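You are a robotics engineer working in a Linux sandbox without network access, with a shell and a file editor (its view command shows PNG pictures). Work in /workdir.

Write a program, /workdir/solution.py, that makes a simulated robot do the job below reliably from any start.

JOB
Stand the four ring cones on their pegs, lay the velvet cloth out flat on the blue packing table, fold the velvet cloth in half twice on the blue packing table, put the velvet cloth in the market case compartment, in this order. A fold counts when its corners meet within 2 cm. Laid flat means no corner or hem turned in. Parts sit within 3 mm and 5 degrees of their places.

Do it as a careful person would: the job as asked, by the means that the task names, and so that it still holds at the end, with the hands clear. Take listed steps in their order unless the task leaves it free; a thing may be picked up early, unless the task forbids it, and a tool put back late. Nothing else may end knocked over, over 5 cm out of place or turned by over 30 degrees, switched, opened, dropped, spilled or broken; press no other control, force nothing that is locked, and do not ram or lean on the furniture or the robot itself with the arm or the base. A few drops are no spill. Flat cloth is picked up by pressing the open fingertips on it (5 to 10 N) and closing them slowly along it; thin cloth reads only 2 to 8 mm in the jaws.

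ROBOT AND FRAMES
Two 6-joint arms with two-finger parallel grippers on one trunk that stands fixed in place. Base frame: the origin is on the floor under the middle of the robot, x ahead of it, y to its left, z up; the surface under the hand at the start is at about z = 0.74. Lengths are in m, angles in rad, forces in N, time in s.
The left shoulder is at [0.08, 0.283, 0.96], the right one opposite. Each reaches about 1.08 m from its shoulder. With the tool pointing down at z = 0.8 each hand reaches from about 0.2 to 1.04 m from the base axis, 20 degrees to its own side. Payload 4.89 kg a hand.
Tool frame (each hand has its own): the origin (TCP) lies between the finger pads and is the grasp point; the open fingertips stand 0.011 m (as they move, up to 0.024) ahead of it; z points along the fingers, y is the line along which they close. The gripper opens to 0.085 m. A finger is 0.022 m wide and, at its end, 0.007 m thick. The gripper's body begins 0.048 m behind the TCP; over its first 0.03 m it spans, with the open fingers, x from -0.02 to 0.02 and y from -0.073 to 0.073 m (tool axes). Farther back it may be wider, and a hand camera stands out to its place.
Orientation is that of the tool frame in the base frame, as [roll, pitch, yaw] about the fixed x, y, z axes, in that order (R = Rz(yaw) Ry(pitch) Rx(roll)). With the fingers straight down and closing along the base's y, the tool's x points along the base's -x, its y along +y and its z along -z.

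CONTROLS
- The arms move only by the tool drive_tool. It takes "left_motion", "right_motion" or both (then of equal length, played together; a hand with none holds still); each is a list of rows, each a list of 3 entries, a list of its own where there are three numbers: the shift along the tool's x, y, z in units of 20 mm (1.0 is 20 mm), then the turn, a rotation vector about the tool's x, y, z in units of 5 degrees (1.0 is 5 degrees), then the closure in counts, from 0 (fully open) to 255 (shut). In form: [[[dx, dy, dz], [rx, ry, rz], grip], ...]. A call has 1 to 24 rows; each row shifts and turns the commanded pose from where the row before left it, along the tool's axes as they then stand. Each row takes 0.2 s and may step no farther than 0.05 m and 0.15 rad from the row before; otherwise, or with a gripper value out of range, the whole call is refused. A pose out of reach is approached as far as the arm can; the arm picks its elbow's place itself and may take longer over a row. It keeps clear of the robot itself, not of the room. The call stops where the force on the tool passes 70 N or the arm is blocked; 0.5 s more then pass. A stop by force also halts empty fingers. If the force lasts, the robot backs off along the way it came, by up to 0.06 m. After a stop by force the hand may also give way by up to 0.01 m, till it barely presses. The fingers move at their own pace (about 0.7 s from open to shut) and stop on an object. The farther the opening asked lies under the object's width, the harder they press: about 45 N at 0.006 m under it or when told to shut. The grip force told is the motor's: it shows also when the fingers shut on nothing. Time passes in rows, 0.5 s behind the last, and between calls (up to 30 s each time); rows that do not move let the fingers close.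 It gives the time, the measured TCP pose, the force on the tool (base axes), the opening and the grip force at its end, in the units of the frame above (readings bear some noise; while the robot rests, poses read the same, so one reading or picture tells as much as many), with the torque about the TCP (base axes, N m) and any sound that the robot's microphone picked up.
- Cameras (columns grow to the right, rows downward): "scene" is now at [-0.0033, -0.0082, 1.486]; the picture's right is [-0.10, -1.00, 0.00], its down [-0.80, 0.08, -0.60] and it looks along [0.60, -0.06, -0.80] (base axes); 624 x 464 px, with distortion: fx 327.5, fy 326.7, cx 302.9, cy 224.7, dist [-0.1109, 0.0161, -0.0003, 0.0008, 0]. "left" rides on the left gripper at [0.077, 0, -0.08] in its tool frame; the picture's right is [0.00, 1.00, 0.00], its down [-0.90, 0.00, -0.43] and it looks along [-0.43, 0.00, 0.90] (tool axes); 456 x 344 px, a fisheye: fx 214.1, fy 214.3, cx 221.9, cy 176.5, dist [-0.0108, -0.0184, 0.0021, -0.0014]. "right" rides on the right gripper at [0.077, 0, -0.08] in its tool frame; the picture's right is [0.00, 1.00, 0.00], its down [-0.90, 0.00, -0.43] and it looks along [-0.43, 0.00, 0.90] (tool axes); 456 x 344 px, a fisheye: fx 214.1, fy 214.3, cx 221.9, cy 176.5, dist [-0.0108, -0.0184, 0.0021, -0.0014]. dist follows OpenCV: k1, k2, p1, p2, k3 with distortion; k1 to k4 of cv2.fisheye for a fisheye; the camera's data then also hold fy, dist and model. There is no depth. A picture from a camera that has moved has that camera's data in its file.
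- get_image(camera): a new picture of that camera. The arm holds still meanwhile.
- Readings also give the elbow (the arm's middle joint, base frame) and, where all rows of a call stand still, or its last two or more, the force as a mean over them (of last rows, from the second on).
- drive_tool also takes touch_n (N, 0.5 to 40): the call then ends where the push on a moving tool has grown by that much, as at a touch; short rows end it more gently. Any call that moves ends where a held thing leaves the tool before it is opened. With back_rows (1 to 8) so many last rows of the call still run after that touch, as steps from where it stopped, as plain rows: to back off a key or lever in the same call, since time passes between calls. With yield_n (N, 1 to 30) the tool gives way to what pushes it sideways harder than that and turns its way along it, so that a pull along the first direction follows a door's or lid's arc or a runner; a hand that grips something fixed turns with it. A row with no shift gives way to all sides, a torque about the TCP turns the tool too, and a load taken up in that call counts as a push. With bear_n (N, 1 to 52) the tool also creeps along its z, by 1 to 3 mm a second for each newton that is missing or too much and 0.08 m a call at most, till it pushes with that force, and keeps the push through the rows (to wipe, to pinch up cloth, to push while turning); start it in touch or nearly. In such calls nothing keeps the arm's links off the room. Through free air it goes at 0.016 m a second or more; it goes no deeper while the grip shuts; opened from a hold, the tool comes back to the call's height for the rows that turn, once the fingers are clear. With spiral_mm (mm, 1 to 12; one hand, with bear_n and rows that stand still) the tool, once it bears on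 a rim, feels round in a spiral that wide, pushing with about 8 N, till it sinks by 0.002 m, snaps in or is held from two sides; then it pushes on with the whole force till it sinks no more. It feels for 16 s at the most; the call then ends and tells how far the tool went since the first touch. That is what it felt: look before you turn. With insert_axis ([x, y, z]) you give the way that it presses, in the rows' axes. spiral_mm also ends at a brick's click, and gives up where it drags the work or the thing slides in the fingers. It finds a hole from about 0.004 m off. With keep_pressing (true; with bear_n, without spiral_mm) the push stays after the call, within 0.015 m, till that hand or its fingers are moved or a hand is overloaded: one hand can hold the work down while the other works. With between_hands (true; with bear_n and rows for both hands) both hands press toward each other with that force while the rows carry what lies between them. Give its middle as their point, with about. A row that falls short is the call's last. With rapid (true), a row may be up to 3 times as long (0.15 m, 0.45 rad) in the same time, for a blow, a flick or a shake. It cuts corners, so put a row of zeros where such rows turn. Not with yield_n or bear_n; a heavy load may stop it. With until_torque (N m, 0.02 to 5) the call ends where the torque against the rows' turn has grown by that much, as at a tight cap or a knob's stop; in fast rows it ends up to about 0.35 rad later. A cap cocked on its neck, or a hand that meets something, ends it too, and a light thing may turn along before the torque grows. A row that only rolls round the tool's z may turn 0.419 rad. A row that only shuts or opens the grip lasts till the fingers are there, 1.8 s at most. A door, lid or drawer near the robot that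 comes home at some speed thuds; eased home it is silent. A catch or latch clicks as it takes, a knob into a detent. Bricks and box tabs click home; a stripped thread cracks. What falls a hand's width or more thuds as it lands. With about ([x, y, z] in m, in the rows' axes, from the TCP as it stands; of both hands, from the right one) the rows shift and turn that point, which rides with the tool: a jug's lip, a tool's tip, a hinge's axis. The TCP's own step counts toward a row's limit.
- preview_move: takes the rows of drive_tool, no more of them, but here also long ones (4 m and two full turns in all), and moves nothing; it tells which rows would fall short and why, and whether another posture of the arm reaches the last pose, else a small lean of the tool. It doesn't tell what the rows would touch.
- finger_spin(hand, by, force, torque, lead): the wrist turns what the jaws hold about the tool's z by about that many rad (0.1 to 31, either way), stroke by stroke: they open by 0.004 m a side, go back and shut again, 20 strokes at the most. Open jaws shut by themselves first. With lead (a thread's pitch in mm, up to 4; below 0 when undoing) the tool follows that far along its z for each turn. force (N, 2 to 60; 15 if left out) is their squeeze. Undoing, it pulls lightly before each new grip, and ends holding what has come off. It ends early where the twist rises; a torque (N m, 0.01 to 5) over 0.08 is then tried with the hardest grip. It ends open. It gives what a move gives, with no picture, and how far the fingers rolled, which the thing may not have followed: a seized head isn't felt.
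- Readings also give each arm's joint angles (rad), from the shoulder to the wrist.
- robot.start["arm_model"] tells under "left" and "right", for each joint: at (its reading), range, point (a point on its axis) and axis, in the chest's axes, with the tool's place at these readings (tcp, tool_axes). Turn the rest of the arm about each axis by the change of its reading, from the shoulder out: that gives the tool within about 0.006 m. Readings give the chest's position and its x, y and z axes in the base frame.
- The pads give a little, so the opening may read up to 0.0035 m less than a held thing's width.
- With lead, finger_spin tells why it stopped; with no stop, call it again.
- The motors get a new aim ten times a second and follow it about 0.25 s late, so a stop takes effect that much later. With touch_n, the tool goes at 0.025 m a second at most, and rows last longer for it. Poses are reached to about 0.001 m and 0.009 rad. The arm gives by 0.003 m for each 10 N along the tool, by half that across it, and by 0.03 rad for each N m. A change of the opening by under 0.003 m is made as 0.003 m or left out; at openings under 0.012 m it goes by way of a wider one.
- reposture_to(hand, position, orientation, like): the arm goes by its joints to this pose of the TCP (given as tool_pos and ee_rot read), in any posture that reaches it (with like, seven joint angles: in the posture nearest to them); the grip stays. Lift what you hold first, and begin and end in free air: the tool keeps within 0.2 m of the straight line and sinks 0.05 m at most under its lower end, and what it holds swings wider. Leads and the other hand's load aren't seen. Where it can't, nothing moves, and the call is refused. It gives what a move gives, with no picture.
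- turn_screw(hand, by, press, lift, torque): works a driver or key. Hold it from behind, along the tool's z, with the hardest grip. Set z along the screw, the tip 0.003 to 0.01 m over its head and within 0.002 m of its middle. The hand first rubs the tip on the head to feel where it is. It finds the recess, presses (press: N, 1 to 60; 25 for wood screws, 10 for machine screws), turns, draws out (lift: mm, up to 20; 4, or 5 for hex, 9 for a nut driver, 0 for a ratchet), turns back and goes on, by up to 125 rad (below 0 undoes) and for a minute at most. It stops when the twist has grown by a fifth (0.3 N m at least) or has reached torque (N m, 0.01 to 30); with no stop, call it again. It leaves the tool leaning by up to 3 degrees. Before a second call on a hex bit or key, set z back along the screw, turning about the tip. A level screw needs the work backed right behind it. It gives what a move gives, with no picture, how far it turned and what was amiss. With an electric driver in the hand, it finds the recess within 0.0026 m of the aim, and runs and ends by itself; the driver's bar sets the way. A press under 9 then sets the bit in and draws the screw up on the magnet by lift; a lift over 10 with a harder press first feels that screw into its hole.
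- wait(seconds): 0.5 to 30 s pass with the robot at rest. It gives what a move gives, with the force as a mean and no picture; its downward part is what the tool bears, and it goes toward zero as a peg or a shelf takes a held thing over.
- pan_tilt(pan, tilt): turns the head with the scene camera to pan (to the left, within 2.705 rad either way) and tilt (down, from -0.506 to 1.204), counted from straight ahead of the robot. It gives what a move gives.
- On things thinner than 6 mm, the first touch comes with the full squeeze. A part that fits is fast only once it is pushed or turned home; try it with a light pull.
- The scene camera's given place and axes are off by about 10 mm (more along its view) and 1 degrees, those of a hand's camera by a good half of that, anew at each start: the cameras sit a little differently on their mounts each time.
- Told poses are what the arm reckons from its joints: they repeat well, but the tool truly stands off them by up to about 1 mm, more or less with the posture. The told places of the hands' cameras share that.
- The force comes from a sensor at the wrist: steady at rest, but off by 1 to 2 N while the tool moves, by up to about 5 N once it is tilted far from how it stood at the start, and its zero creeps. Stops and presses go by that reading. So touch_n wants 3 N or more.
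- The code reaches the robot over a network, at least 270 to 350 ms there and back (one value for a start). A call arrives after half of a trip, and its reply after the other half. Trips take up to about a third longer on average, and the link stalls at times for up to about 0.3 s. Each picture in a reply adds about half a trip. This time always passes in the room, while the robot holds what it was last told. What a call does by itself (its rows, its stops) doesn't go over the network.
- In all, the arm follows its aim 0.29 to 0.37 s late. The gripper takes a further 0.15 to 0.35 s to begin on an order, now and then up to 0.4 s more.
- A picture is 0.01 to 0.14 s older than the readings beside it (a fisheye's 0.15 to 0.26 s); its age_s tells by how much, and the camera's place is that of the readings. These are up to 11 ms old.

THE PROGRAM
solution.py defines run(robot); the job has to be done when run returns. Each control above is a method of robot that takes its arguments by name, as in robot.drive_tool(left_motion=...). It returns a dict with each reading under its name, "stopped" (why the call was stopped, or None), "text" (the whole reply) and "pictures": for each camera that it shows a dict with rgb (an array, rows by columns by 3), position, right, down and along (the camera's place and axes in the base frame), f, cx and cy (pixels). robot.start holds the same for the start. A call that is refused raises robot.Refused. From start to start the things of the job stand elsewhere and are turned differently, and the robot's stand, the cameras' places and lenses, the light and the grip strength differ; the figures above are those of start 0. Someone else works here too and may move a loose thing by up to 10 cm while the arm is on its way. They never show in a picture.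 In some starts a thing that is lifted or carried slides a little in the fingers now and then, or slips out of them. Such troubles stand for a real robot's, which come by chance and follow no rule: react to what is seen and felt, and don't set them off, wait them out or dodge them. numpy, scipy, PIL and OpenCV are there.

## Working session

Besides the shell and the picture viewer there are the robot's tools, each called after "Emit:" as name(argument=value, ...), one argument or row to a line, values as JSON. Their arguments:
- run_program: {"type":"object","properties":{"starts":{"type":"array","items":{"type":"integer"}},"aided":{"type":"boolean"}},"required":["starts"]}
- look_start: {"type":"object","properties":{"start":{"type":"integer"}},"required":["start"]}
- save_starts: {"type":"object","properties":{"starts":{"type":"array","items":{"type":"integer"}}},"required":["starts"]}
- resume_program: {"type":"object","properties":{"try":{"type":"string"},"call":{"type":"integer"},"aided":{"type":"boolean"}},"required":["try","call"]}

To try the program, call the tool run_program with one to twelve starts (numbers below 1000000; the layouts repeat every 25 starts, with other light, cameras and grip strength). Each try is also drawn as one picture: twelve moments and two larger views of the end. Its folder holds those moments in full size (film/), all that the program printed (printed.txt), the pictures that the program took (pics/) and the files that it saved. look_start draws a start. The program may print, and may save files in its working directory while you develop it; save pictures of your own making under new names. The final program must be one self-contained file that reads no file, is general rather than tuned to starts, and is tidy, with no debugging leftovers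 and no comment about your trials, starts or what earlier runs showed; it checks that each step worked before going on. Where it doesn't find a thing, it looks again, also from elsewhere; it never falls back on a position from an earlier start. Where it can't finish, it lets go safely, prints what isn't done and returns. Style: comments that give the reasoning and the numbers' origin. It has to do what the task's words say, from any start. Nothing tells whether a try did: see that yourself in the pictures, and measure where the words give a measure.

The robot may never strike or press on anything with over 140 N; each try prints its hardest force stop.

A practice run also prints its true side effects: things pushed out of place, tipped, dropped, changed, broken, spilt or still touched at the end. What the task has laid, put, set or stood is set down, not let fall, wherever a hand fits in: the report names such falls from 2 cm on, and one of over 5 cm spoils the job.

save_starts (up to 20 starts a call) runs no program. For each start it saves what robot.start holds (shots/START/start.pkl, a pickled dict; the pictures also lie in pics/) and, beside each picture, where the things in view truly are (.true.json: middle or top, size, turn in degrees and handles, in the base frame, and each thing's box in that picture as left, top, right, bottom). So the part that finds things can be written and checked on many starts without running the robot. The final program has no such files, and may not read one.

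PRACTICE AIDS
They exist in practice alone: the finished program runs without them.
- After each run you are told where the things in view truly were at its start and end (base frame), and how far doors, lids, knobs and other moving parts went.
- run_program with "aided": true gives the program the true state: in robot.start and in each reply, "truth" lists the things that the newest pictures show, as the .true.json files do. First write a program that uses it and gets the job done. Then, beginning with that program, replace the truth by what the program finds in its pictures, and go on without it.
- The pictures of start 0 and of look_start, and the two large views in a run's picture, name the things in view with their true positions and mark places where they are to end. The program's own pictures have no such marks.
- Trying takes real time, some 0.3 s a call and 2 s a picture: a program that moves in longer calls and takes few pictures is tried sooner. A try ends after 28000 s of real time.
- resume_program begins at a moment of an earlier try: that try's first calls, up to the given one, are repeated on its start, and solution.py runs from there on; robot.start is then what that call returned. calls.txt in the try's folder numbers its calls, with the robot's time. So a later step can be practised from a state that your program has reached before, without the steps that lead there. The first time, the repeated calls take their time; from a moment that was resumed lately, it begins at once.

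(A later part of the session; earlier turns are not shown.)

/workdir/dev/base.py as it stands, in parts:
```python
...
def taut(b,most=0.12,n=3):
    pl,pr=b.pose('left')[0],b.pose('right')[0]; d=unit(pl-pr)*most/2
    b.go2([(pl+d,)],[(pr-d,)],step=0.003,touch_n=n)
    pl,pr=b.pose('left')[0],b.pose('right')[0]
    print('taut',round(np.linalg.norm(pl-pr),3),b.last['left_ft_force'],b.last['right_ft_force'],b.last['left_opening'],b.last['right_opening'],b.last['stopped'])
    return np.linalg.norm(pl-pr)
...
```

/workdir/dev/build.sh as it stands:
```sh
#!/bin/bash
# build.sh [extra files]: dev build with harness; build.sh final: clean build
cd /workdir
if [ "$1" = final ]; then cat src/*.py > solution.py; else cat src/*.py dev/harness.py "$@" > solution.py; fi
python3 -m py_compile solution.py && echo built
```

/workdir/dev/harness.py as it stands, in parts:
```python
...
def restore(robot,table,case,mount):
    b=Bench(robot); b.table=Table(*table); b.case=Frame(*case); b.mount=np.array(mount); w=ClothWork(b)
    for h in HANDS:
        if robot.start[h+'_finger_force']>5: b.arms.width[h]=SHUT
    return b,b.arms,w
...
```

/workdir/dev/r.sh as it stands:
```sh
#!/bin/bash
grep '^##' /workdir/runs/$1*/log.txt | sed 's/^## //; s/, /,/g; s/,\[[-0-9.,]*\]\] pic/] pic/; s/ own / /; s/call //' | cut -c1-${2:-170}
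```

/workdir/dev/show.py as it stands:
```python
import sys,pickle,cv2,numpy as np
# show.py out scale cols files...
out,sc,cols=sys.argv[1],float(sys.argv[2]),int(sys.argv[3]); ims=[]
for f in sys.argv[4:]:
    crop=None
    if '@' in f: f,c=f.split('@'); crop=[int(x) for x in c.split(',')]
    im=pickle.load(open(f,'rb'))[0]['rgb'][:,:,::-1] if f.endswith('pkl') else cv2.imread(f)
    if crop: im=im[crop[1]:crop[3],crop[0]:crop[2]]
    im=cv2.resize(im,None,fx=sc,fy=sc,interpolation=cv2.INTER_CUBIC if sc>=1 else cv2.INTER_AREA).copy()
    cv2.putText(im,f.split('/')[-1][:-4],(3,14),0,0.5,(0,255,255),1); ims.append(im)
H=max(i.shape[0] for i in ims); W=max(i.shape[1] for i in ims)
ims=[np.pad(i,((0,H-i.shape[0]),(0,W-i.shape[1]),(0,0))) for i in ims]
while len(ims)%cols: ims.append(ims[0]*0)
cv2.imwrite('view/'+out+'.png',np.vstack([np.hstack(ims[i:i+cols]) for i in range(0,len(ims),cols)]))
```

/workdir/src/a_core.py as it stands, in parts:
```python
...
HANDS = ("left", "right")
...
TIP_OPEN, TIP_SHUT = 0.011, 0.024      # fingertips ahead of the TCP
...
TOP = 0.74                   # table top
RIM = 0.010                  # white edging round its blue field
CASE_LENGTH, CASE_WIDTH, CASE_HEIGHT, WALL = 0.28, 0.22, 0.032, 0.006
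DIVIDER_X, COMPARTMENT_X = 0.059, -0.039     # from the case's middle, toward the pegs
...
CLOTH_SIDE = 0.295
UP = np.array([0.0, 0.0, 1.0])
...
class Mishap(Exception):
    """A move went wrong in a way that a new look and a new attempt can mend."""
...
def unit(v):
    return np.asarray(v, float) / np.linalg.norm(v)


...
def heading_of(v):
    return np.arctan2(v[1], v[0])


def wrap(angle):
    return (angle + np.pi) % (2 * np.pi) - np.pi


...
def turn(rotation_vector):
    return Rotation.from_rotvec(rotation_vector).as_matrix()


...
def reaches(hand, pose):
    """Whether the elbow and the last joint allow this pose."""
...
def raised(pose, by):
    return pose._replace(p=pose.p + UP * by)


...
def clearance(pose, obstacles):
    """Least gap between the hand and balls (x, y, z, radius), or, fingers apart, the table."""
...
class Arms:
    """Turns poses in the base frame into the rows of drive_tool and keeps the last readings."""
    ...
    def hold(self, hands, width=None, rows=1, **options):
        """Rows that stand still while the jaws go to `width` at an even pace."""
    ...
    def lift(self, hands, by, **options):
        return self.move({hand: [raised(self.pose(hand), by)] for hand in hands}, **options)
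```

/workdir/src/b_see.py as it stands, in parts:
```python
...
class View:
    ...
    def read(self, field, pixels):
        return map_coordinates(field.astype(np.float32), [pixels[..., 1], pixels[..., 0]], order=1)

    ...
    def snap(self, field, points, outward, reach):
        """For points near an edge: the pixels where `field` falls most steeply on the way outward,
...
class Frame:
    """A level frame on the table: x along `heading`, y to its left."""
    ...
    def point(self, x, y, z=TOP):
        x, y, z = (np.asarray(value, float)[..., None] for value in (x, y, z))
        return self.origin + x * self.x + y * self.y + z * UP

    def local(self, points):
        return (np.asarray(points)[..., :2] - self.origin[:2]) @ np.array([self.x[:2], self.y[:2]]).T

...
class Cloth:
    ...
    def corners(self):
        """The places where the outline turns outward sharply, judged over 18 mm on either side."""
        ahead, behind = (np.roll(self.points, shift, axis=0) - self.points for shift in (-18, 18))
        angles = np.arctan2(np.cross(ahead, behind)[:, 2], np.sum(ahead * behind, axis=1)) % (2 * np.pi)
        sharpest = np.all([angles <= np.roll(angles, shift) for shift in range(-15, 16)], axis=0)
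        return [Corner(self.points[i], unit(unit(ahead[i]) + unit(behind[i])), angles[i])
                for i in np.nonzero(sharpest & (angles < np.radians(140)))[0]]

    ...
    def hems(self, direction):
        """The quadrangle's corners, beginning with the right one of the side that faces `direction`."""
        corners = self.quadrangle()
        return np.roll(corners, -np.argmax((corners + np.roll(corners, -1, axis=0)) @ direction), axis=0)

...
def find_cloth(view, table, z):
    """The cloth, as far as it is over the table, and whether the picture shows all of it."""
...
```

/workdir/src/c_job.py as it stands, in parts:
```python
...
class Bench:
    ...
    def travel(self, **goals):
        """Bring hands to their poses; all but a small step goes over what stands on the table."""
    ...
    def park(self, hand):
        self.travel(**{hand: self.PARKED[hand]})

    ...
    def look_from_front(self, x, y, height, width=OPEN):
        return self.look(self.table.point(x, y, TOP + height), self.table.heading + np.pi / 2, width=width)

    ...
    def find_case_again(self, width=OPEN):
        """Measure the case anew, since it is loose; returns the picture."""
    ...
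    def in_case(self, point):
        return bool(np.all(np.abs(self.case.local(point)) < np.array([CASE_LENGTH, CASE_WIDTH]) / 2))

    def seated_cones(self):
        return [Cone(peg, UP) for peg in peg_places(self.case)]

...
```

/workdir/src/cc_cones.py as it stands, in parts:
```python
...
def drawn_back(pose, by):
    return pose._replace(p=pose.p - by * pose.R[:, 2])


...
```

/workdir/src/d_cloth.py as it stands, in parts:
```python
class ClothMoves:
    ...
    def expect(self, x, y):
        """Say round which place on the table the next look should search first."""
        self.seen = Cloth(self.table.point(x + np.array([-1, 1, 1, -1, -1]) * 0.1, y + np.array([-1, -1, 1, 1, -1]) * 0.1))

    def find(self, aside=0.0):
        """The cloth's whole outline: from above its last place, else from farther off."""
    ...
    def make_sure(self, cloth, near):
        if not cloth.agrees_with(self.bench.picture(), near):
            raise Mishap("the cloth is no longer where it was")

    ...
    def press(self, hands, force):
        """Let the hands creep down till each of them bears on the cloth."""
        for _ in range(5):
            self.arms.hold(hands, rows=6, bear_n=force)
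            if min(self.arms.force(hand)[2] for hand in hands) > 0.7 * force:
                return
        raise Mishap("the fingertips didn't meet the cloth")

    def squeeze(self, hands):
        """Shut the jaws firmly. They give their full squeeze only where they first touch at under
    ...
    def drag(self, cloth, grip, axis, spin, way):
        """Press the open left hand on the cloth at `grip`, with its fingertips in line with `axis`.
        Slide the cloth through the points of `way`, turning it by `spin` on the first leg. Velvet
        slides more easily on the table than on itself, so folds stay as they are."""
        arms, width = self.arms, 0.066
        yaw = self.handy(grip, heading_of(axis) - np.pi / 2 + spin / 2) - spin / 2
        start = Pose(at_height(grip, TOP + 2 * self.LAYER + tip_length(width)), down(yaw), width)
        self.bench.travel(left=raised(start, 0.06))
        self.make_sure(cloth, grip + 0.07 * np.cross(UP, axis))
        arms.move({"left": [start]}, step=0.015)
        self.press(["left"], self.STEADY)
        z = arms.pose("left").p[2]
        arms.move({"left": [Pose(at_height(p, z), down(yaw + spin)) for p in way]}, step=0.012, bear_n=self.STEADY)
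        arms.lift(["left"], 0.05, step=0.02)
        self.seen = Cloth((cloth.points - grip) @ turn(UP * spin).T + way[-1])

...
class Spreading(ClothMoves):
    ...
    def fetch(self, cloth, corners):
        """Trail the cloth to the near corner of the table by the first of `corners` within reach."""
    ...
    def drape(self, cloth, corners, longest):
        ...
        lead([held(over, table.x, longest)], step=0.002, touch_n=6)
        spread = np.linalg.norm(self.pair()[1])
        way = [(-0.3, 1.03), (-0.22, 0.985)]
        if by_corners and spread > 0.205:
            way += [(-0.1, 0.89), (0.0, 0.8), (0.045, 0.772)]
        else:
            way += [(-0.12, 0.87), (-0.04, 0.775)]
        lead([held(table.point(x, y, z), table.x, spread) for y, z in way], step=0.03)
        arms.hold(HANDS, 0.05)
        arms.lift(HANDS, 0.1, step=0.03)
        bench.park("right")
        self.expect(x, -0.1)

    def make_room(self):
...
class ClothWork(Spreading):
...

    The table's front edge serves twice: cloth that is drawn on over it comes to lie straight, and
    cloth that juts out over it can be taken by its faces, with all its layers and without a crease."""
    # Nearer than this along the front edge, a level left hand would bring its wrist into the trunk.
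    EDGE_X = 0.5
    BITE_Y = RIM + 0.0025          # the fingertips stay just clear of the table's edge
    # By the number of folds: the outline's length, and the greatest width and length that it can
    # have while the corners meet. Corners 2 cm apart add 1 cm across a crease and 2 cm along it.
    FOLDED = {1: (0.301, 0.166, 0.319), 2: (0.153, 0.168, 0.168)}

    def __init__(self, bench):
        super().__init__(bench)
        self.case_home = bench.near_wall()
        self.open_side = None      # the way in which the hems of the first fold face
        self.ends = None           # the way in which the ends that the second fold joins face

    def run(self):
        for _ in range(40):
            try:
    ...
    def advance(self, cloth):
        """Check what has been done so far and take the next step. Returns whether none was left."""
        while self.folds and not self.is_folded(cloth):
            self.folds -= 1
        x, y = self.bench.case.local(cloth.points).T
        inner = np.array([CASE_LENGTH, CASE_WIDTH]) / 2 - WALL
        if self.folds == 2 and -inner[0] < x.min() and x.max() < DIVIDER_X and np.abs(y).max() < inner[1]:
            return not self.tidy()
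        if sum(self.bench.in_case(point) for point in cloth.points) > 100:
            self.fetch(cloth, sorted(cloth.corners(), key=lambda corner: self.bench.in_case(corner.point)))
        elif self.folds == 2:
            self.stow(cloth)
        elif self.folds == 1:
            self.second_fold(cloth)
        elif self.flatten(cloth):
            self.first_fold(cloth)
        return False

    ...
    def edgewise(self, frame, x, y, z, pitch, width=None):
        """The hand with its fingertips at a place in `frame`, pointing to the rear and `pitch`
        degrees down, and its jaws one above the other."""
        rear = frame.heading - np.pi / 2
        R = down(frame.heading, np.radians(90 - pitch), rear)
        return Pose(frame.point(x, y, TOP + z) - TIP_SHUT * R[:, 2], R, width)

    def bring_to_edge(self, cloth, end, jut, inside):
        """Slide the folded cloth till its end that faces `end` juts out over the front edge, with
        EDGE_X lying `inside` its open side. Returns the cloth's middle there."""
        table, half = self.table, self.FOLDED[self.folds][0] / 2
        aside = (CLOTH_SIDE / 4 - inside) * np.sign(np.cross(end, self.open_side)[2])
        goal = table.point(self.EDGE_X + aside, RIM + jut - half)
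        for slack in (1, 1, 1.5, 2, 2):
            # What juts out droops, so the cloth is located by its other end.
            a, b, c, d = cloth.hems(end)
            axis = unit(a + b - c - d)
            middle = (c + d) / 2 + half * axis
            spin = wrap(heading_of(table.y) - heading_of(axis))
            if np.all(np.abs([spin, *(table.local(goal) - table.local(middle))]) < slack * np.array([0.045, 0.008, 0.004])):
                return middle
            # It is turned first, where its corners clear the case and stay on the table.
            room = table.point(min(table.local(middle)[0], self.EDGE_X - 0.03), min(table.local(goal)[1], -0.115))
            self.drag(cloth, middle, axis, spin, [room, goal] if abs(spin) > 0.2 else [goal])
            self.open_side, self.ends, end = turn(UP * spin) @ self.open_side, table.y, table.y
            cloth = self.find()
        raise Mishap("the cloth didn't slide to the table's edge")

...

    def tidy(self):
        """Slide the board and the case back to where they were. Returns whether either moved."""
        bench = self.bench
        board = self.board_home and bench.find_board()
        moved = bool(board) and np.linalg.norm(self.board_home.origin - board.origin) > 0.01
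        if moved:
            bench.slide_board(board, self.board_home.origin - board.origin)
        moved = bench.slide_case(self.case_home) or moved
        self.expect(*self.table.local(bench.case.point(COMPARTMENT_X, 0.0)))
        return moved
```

```bash
cd /workdir; python3 - <<'E'
p='/workdir/src/d_cloth.py'; s=open(p).read()
a=s.index('    def bring_to_edge'); b=s.index('    def tidy')
s=s[:a]+'''    def bring_to_edge(self, cloth, end, side, jut, inside):
        """Slide the folded cloth till its edge that faces `end` juts out over the table's front edge,
        with EDGE_X lying `inside` its edge that faces `side`. Returns a frame at the place for the
        fingertips, square to the cloth, and where in that frame the cloth's middle lies."""
        table, half = self.table, self.FOLDED[self.folds][0] / 2
        goal = table.point(self.EDGE_X + (CLOTH_SIDE / 4 - inside) * np.sign(np.cross(end, side)[2]), RIM + jut - half)
        for slack in (1, 1, 1.5, 2, 2):
            # What juts out droops, so the cloth is located by its other end.
            a, b, c, d = cloth.hems(end)
            axis = unit(a + b - c - d)
            middle = (c + d) / 2 + half * axis
            spin = wrap(heading_of(table.y) - heading_of(axis))
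            if np.all(np.abs([spin, *(table.local(goal) - table.local(middle))]) < slack * np.array([0.07, 0.008, 0.004])):
                bite = Frame(*table.point(self.EDGE_X, self.BITE_Y)[:2], table.heading - spin)
                return bite, bite.local(middle)
            # It is turned first, where its corners clear the case and stay on the table.
            room = table.point(min(table.local(middle)[0], self.EDGE_X - 0.03), min(table.local(goal)[1], -0.115))
            self.drag(cloth, middle, axis, spin, [room, goal] if abs(spin) > 0.2 else [goal])
            self.open_side, end = turn(UP * spin) @ self.open_side, table.y
            cloth = self.find()
        raise Mishap("the cloth didn't slide to the table's edge")

    def take_at_edge(self, bite, layers):
        """Close the level left hand on what juts out over the front edge. The jaws go round the
        drooping cloth, and come up to its own level as they close."""
        arms = self.arms
        width, z = 0.034 + layers * self.LAYER, layers * 0.0012 - 0.005
        self.bench.travel(left=self.edgewise(bite, 0, 0.02, 0.1, 70, width))
        self.make_sure(self.seen, bite.point(0, -0.09))
        arms.move({"left": [self.edgewise(bite, 0, 0.04, z, 5)]}, step=0.03)
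        arms.move({"left": [self.edgewise(bite, 0, 0, z, 5)]}, step=0.01, touch_n=5)
        arms.move({"left": [raised(arms.pose("left"), 0.004)._replace(width=0.014)]}, rows=4)
        if self.squeeze(["left"])[0] < self.EMPTY:
            raise Mishap("the jaws missed the cloth at the edge")

    def second_fold(self, cloth):
        """Turn the folded cloth so that one end juts out, and carry that end over to the other. The
        first fold leaves its upper layer a little short at the end that is far from the robot. That
        end is the one to lift, since its upper layer then takes the shorter, inner way round."""
        arms = self.arms
        bite, (_, crease) = self.bring_to_edge(cloth, np.cross(self.open_side, UP), self.open_side, 0.021, 0.058)
        self.take_at_edge(bite, 2)
        self.folds = 2
        # The cloth bends 11 mm ahead of the fingertips, which is 0.118 from the crease.
        ahead, radius = 0.011, 0.118

        def held(y, z, most):       # the hand leans back as far as it can reach, up to `most`
            for pitch in range(int(most), 0, -1):
                pose = drawn_back(self.edgewise(bite, 0, crease + y, self.LAYER + z, pitch), ahead)
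                if reaches("left", pose):
                    return pose
            raise Mishap("the fold is out of reach")

        # On the way up the end is kept slack and turned upright early; a taut one would pull the
        # lower half along. On the way down it is nearly taut, so that the crease comes to the middle.
        up = [held((radius ** 1.35 - z ** 1.35) ** (1 / 1.35), z, min(90, 5 + 85 * z / 0.05))
              for z in np.r_[np.linspace(0.008, 0.11, 12), radius - 0.003, radius]]
        over = [held(-(radius - 0.012) * np.sin(angle), radius * np.cos(angle) + 0.003 * angle, 90 + min(45, np.degrees(angle)))
                for angle in np.radians(np.arange(5, 76, 5))]
        arms.move({"left": up}, step=0.02)
        arms.move({"left": over}, step=0.02)
        arms.hold(["left"], 0.03, rows=2)
        here = arms.pose("left")
        tips = here.p + TIP_SHUT * here.R[:, 2]
        y, z = bite.local(tips)[1] - 0.035, tips[2] - TOP
        arms.move({"left": [self.edgewise(bite, 0, y, z - 0.005, 100)]}, step=0.008)
        arms.move({"left": [self.edgewise(bite, 0, y, z + 0.05, 90)]}, step=0.02)
        self.expect(self.EDGE_X, crease - CLOTH_SIDE / 4)

    def stow(self, cloth):
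        """Take the folded cloth by its open side, near the four corners, and lay it into the
        compartment the same way up. The second fold then keeps the unheld side from flopping."""
        bench, arms = self.bench, self.arms
        bite, (aside, _) = self.bring_to_edge(cloth, self.open_side, np.cross(UP, self.open_side), 0.024, self.OFF2)
        bench.find_case_again()
        self.take_at_edge(bite, 4)
        radius, obstacles = 0.122, bench.obstacles(bench.seated_cones())    # from the fingertips to the far edge

        def arc(frame, x, y, z, degrees):
            """The jaws stay as level as the case's wall allows. Tilted ones would shift the layers
            against each other, by the angle times the layers' distance."""
            angle = np.radians(degrees)
            for pitch in range(5, 90):
                pose = self.edgewise(frame, x, y + radius * np.cos(angle), z + radius * np.sin(angle), pitch, 0.02)
                if frame is bite or clearance(pose, obstacles) > 0.003:
                    break
            return pose._replace(width=None)

        # From 0.18 m the far edge hangs 25 mm above the case's walls. The cloth goes a little toward
        # the divider, to leave room for the fingers that pull the case.
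        x = COMPARTMENT_X + 0.008 - aside
        arms.move({"left": [arc(bite, 0, -radius, 0.005, degrees) for degrees in range(5, 91, 5)]
                   + [arc(bite, 0, -radius, 0.06, 90)]}, step=0.015)
        arms.move({"left": [arc(bench.case, x, -0.083, z, 90) for z in (0.06, 0.01)]}, step=0.02)
        # The far edge lands first and is drawn along by 15 mm, which keeps the layers taut.
        arms.move({"left": [arc(bench.case, x, -0.083 + 0.015 * (90 - degrees) / 70, 0.01, degrees)
                            for degrees in range(85, 9, -5)]}, step=0.012)
        arms.hold(["left"], 0.02, rows=2)
        here = arms.pose("left")
        arms.move({"left": [drawn_back(here, 0.03), raised(drawn_back(here, 0.04), 0.05)]}, step=0.01)
        bench.find_case_again()
        self.expect(*self.table.local(bench.case.point(COMPARTMENT_X, 0.0)))

'''+s[b:]
s=s.replace('''        self.ends = None           # the way in which the ends that the second fold joins face
''','').replace('''0.168, 0.168)}
''','''0.168, 0.168)}
    OFF2 = 0.042
''')
s=s.replace('''        x, y = self.bench.case.local(cloth.points).T
        inner = np.array([CASE_LENGTH, CASE_WIDTH]) / 2 - WALL
        if self.folds == 2 and -inner[0] < x.min() and x.max() < DIVIDER_X and np.abs(y).max() < inner[1]:
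            return not self.tidy()
        if sum(self.bench.in_case(point) for point in cloth.points) > 100:
            self.fetch(cloth, sorted(cloth.corners(), key=lambda corner: self.bench.in_case(corner.point)))
''','''        bench, case = self.bench, self.bench.case
        # How far each point of the outline lies beyond the compartment's walls, taken at their outer faces.
        x, y = case.local(cloth.points).T
        beyond = np.max([-CASE_LENGTH / 2 - x, x - DIVIDER_X - WALL / 2, np.abs(y) - CASE_WIDTH / 2], axis=0)
        if self.folds == 2 and beyond.max() < 0:
            return not self.tidy()
        if self.folds == 2 and beyond.max() < 0.035:
            self.drag(cloth, cloth.middle, case.x, 0.0, [case.point(COMPARTMENT_X, 0.0)])
        elif sum(bench.in_case(point) for point in cloth.points) > 100:
            self.fetch(cloth, sorted(cloth.corners(), key=lambda corner: bench.in_case(corner.point)))
''')
s=s.replace('''        arms.move({"left": [start]}, step=0.015)
        self.press(["left"], self.STEADY)''','''        arms.move({"left": [start]}, step=0.015, touch_n=self.STEADY)
        self.press(["left"], self.STEADY)''')
s=s.replace('''        arms.hold(HANDS, 0.05)
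        arms.lift(HANDS, 0.1, step=0.03)
        bench.park("right")
        self.expect(x, -0.1)
''','''        for hand in HANDS:
            arms.hold([hand], 0.05)
            arms.lift([hand], 0.1, step=0.03)
            # Two thirds of an open cloth lie on the table now. A doubled one would slide off the edge.
            if hand == "left" and way[-1][0] > 0:
                lying = find_cloth(bench.look_from_front(x + 0.14, 0.0, 0.33), table, TOP)[0]
                if lying is None or lying.area < 0.45 * CLOTH_SIDE ** 2:
                    raise Mishap("the cloth didn't hang open")
        bench.park("right")
        self.expect(x, -0.1)
''')
open(p,'w').write(s)
E
cat > dev/x9.py <<'E'
_mv=Arms.move
def dev_run(robot):
    b,A,w=restore(robot,[0.2605,-0.0473,0.7891],[0.8984,0.4256,0.7965],[0.0015,0.0022,-0.0024,0.0078,0.0042,-0.0086]); T=b.table
    w.folds=2; w.open_side=T.x; w.expect(0.47,-0.05); cloth=w.find()
    w.drag(cloth,T.point(0.468,-0.05),T.y,0.0,[T.point(0.468,-0.13)])
    def move(s,ways,**k):
        if k.get('step')==0.012 and len(ways['left'])==16:
            P=ways['left']
            for i,j in ((0,6),(6,10),(10,13),(13,16)): snap('left'); _mv(s,{'left':P[i:j]},**k)
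            snap('left')
        else: return _mv(s,ways,**k)
    Arms.move=move
    w.stow(w.find()); w.find()
E
dev/build.sh dev/x9.py
```

```text
built
```

Emit:
resume_program(
  try="041_start5",
  call=208,
  aided=true,
)

```text
start 5: the program ran to its end; ended at 681 s after 49 calls; force stops 0; side effects: none; picture: runs/043_start5/film.png
truly, at the start (base frame, m): market case middle [0.671, 0.18, 0.756], turned -135.0 degrees; ring cone middle [0.9, 0.088, 0.786], turned 141.0 degrees; ring cone middle [0.859, 0.038, 0.786], turned 141.0 degrees; ring cone middle [0.819, -0.012, 0.786], turned 141.0 degrees; ring cone middle [0.778, -0.061, 0.786], turned 141.0 degrees; velvet cloth middle [0.949, 0.301, 0.755], its own corners [[0.97, 0.364, 0.741], [0.883, 0.323, 0.741], [0.879, 0.163, 0.741], [1.029, 0.34, 0.741]], 35% lying open; blue packing table top [0.902, 0.23, 0.74], turned 135.0 degrees; market case compartment top [0.643, 0.152, 0.746], turned -135.0 degrees; grey cone board middle [0.839, 0.013, 0.743], turned -129.0 degrees
truly, at the end (base frame, m): market case middle [0.899, 0.425, 0.756], turned -135.0 degrees; ring cone middle [0.913, 0.55, 0.786], turned 178.0 degrees; ring cone middle [0.95, 0.513, 0.786], turned 175.0 degrees; ring cone middle [0.987, 0.476, 0.786], turned 176.0 degrees; ring cone middle [1.023, 0.44, 0.786], turned 137.0 degrees; velvet cloth middle [0.867, 0.401, 0.75], its own corners [[0.775, 0.403, 0.754], [0.765, 0.416, 0.748], [0.763, 0.416, 0.75], [0.771, 0.4, 0.75]], 27% lying open; blue packing table top [0.902, 0.23, 0.74], turned 135.0 degrees; market case compartment top [0.872, 0.397, 0.746], turned -135.0 degrees
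```

```bash
cd /workdir; cat > dev/s.sh <<'E'
#!/bin/bash
/workdir/dev/r.sh $1 ${2:-230} | grep -v '^case' | sed -E 's/quad \[\[[-0-9,]*\],\[[-0-9,]*\],\[[-0-9,]*\],\[[-0-9,]*\]\] //; s/np.float64//g; s/sides \[[0-9,]*\] //'
E
chmod +x dev/s.sh; dev/s.sh 043; python3 dev/show.py a 0.75 4 $(ls runs/043*/p*.pkl | tail -8)
```

```text
find 2 [[535,27,7],[546,24,-2],[547,26,-1],[533,30,1]] open 0.26 top 0.757 miss 0.224 area 0.0188 pic 0 box [128.0,153.0] GAP3d 15 level 14
drag 8 [[534,-54,10],[546,-55,1],[546,-53,3],[533,-49,4]] open 0.27 top 0.757 
find 10 [[534,-54,10],[546,-55,1],[546,-53,3],[533,-49,4]] open 0.27 top 0.757 miss 0.208 area 0.0221 pic 2 box [151.0,152.0] GAP3d 15 level 14
drag 17 [[461,20,10],[463,31,-4],[461,31,0],[457,19,4]] open 0.27 top 0.755 
find 19 [[461,20,10],[463,31,-4],[461,31,0],[457,19,4]] open 0.27 top 0.755 miss 0.224 area 0.0186 pic 4 box [129.0,149.0] GAP3d 18 level 14
bring_to_edge 19 [[461,20,10],[463,31,-4],[461,31,0],[457,19,4]] open 0.27 top 0.755 
take_at_edge 32 [[461,20,9],[464,31,0],[461,31,1],[457,19,5]] open 0.27 top 0.756 o5.3 g4 o85.3 g0
stow 47 [[682,-48,14],[684,-32,8],[683,-30,10],[677,-47,10]] open 0.27 top 0.762 GAP3d 18 level 18
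find 49 [[682,-48,14],[684,-32,8],[683,-30,10],[677,-47,10]] open 0.27 top 0.762 miss 0.200 area 0.0236 pic 13 box [155.0,164.0] GAP3d 18 level 18
real 344 t 680.6
```

View /workdir/view/a.png

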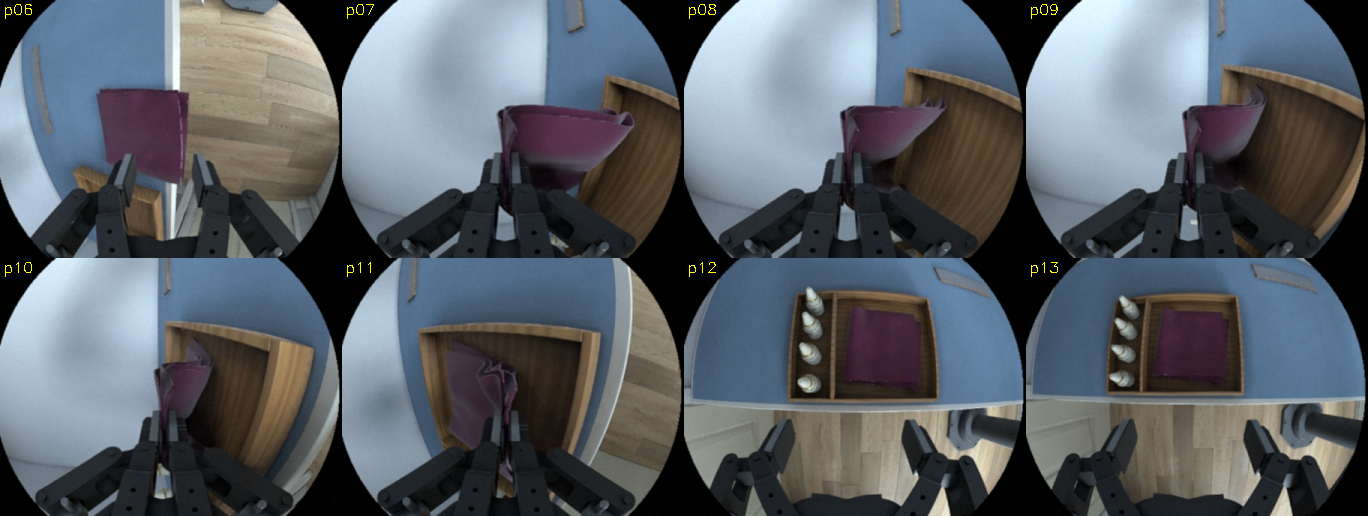

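```bash
cd /workdir; ls; ls src dev; wc -l src/*.py
```

```text
__pycache__
dev
pics
runs
shots
solution.py
src
start0
view
dev:
base.py
build.sh
cl.sh
col.py
e1.py
e10.py
e11.py
e12.py
e13.py
e2.py
e3.py
e4.py
e5.py
e6.py
e7.py
e8.py
e9.py
harness.py
lay.py
lg.sh
m1.py
mock.py
mont.py
o.py
old2_d_cloth.py
old3_d_cloth.py
old_d_cloth.py
oshow.py
plan.py
r.sh
s.sh
seg.py
show.py
t1.py
t2.py
t3.py
t4.py
t5.py
t6.py
truthlog.py
vs.py
x1.py
x2.py
x3.py
x4.py
x5.py
x6.py
x7.py
x8.py
x9.py
xlib.py

src:
a_core.py
b_see.py
c_job.py
cc_cones.py
d_cloth.py
z_run.py
  245 src/a_core.py
  506 src/b_see.py
  189 src/c_job.py
  256 src/cc_cones.py
  568 src/d_cloth.py
   16 src/z_run.py
 1780 total
```

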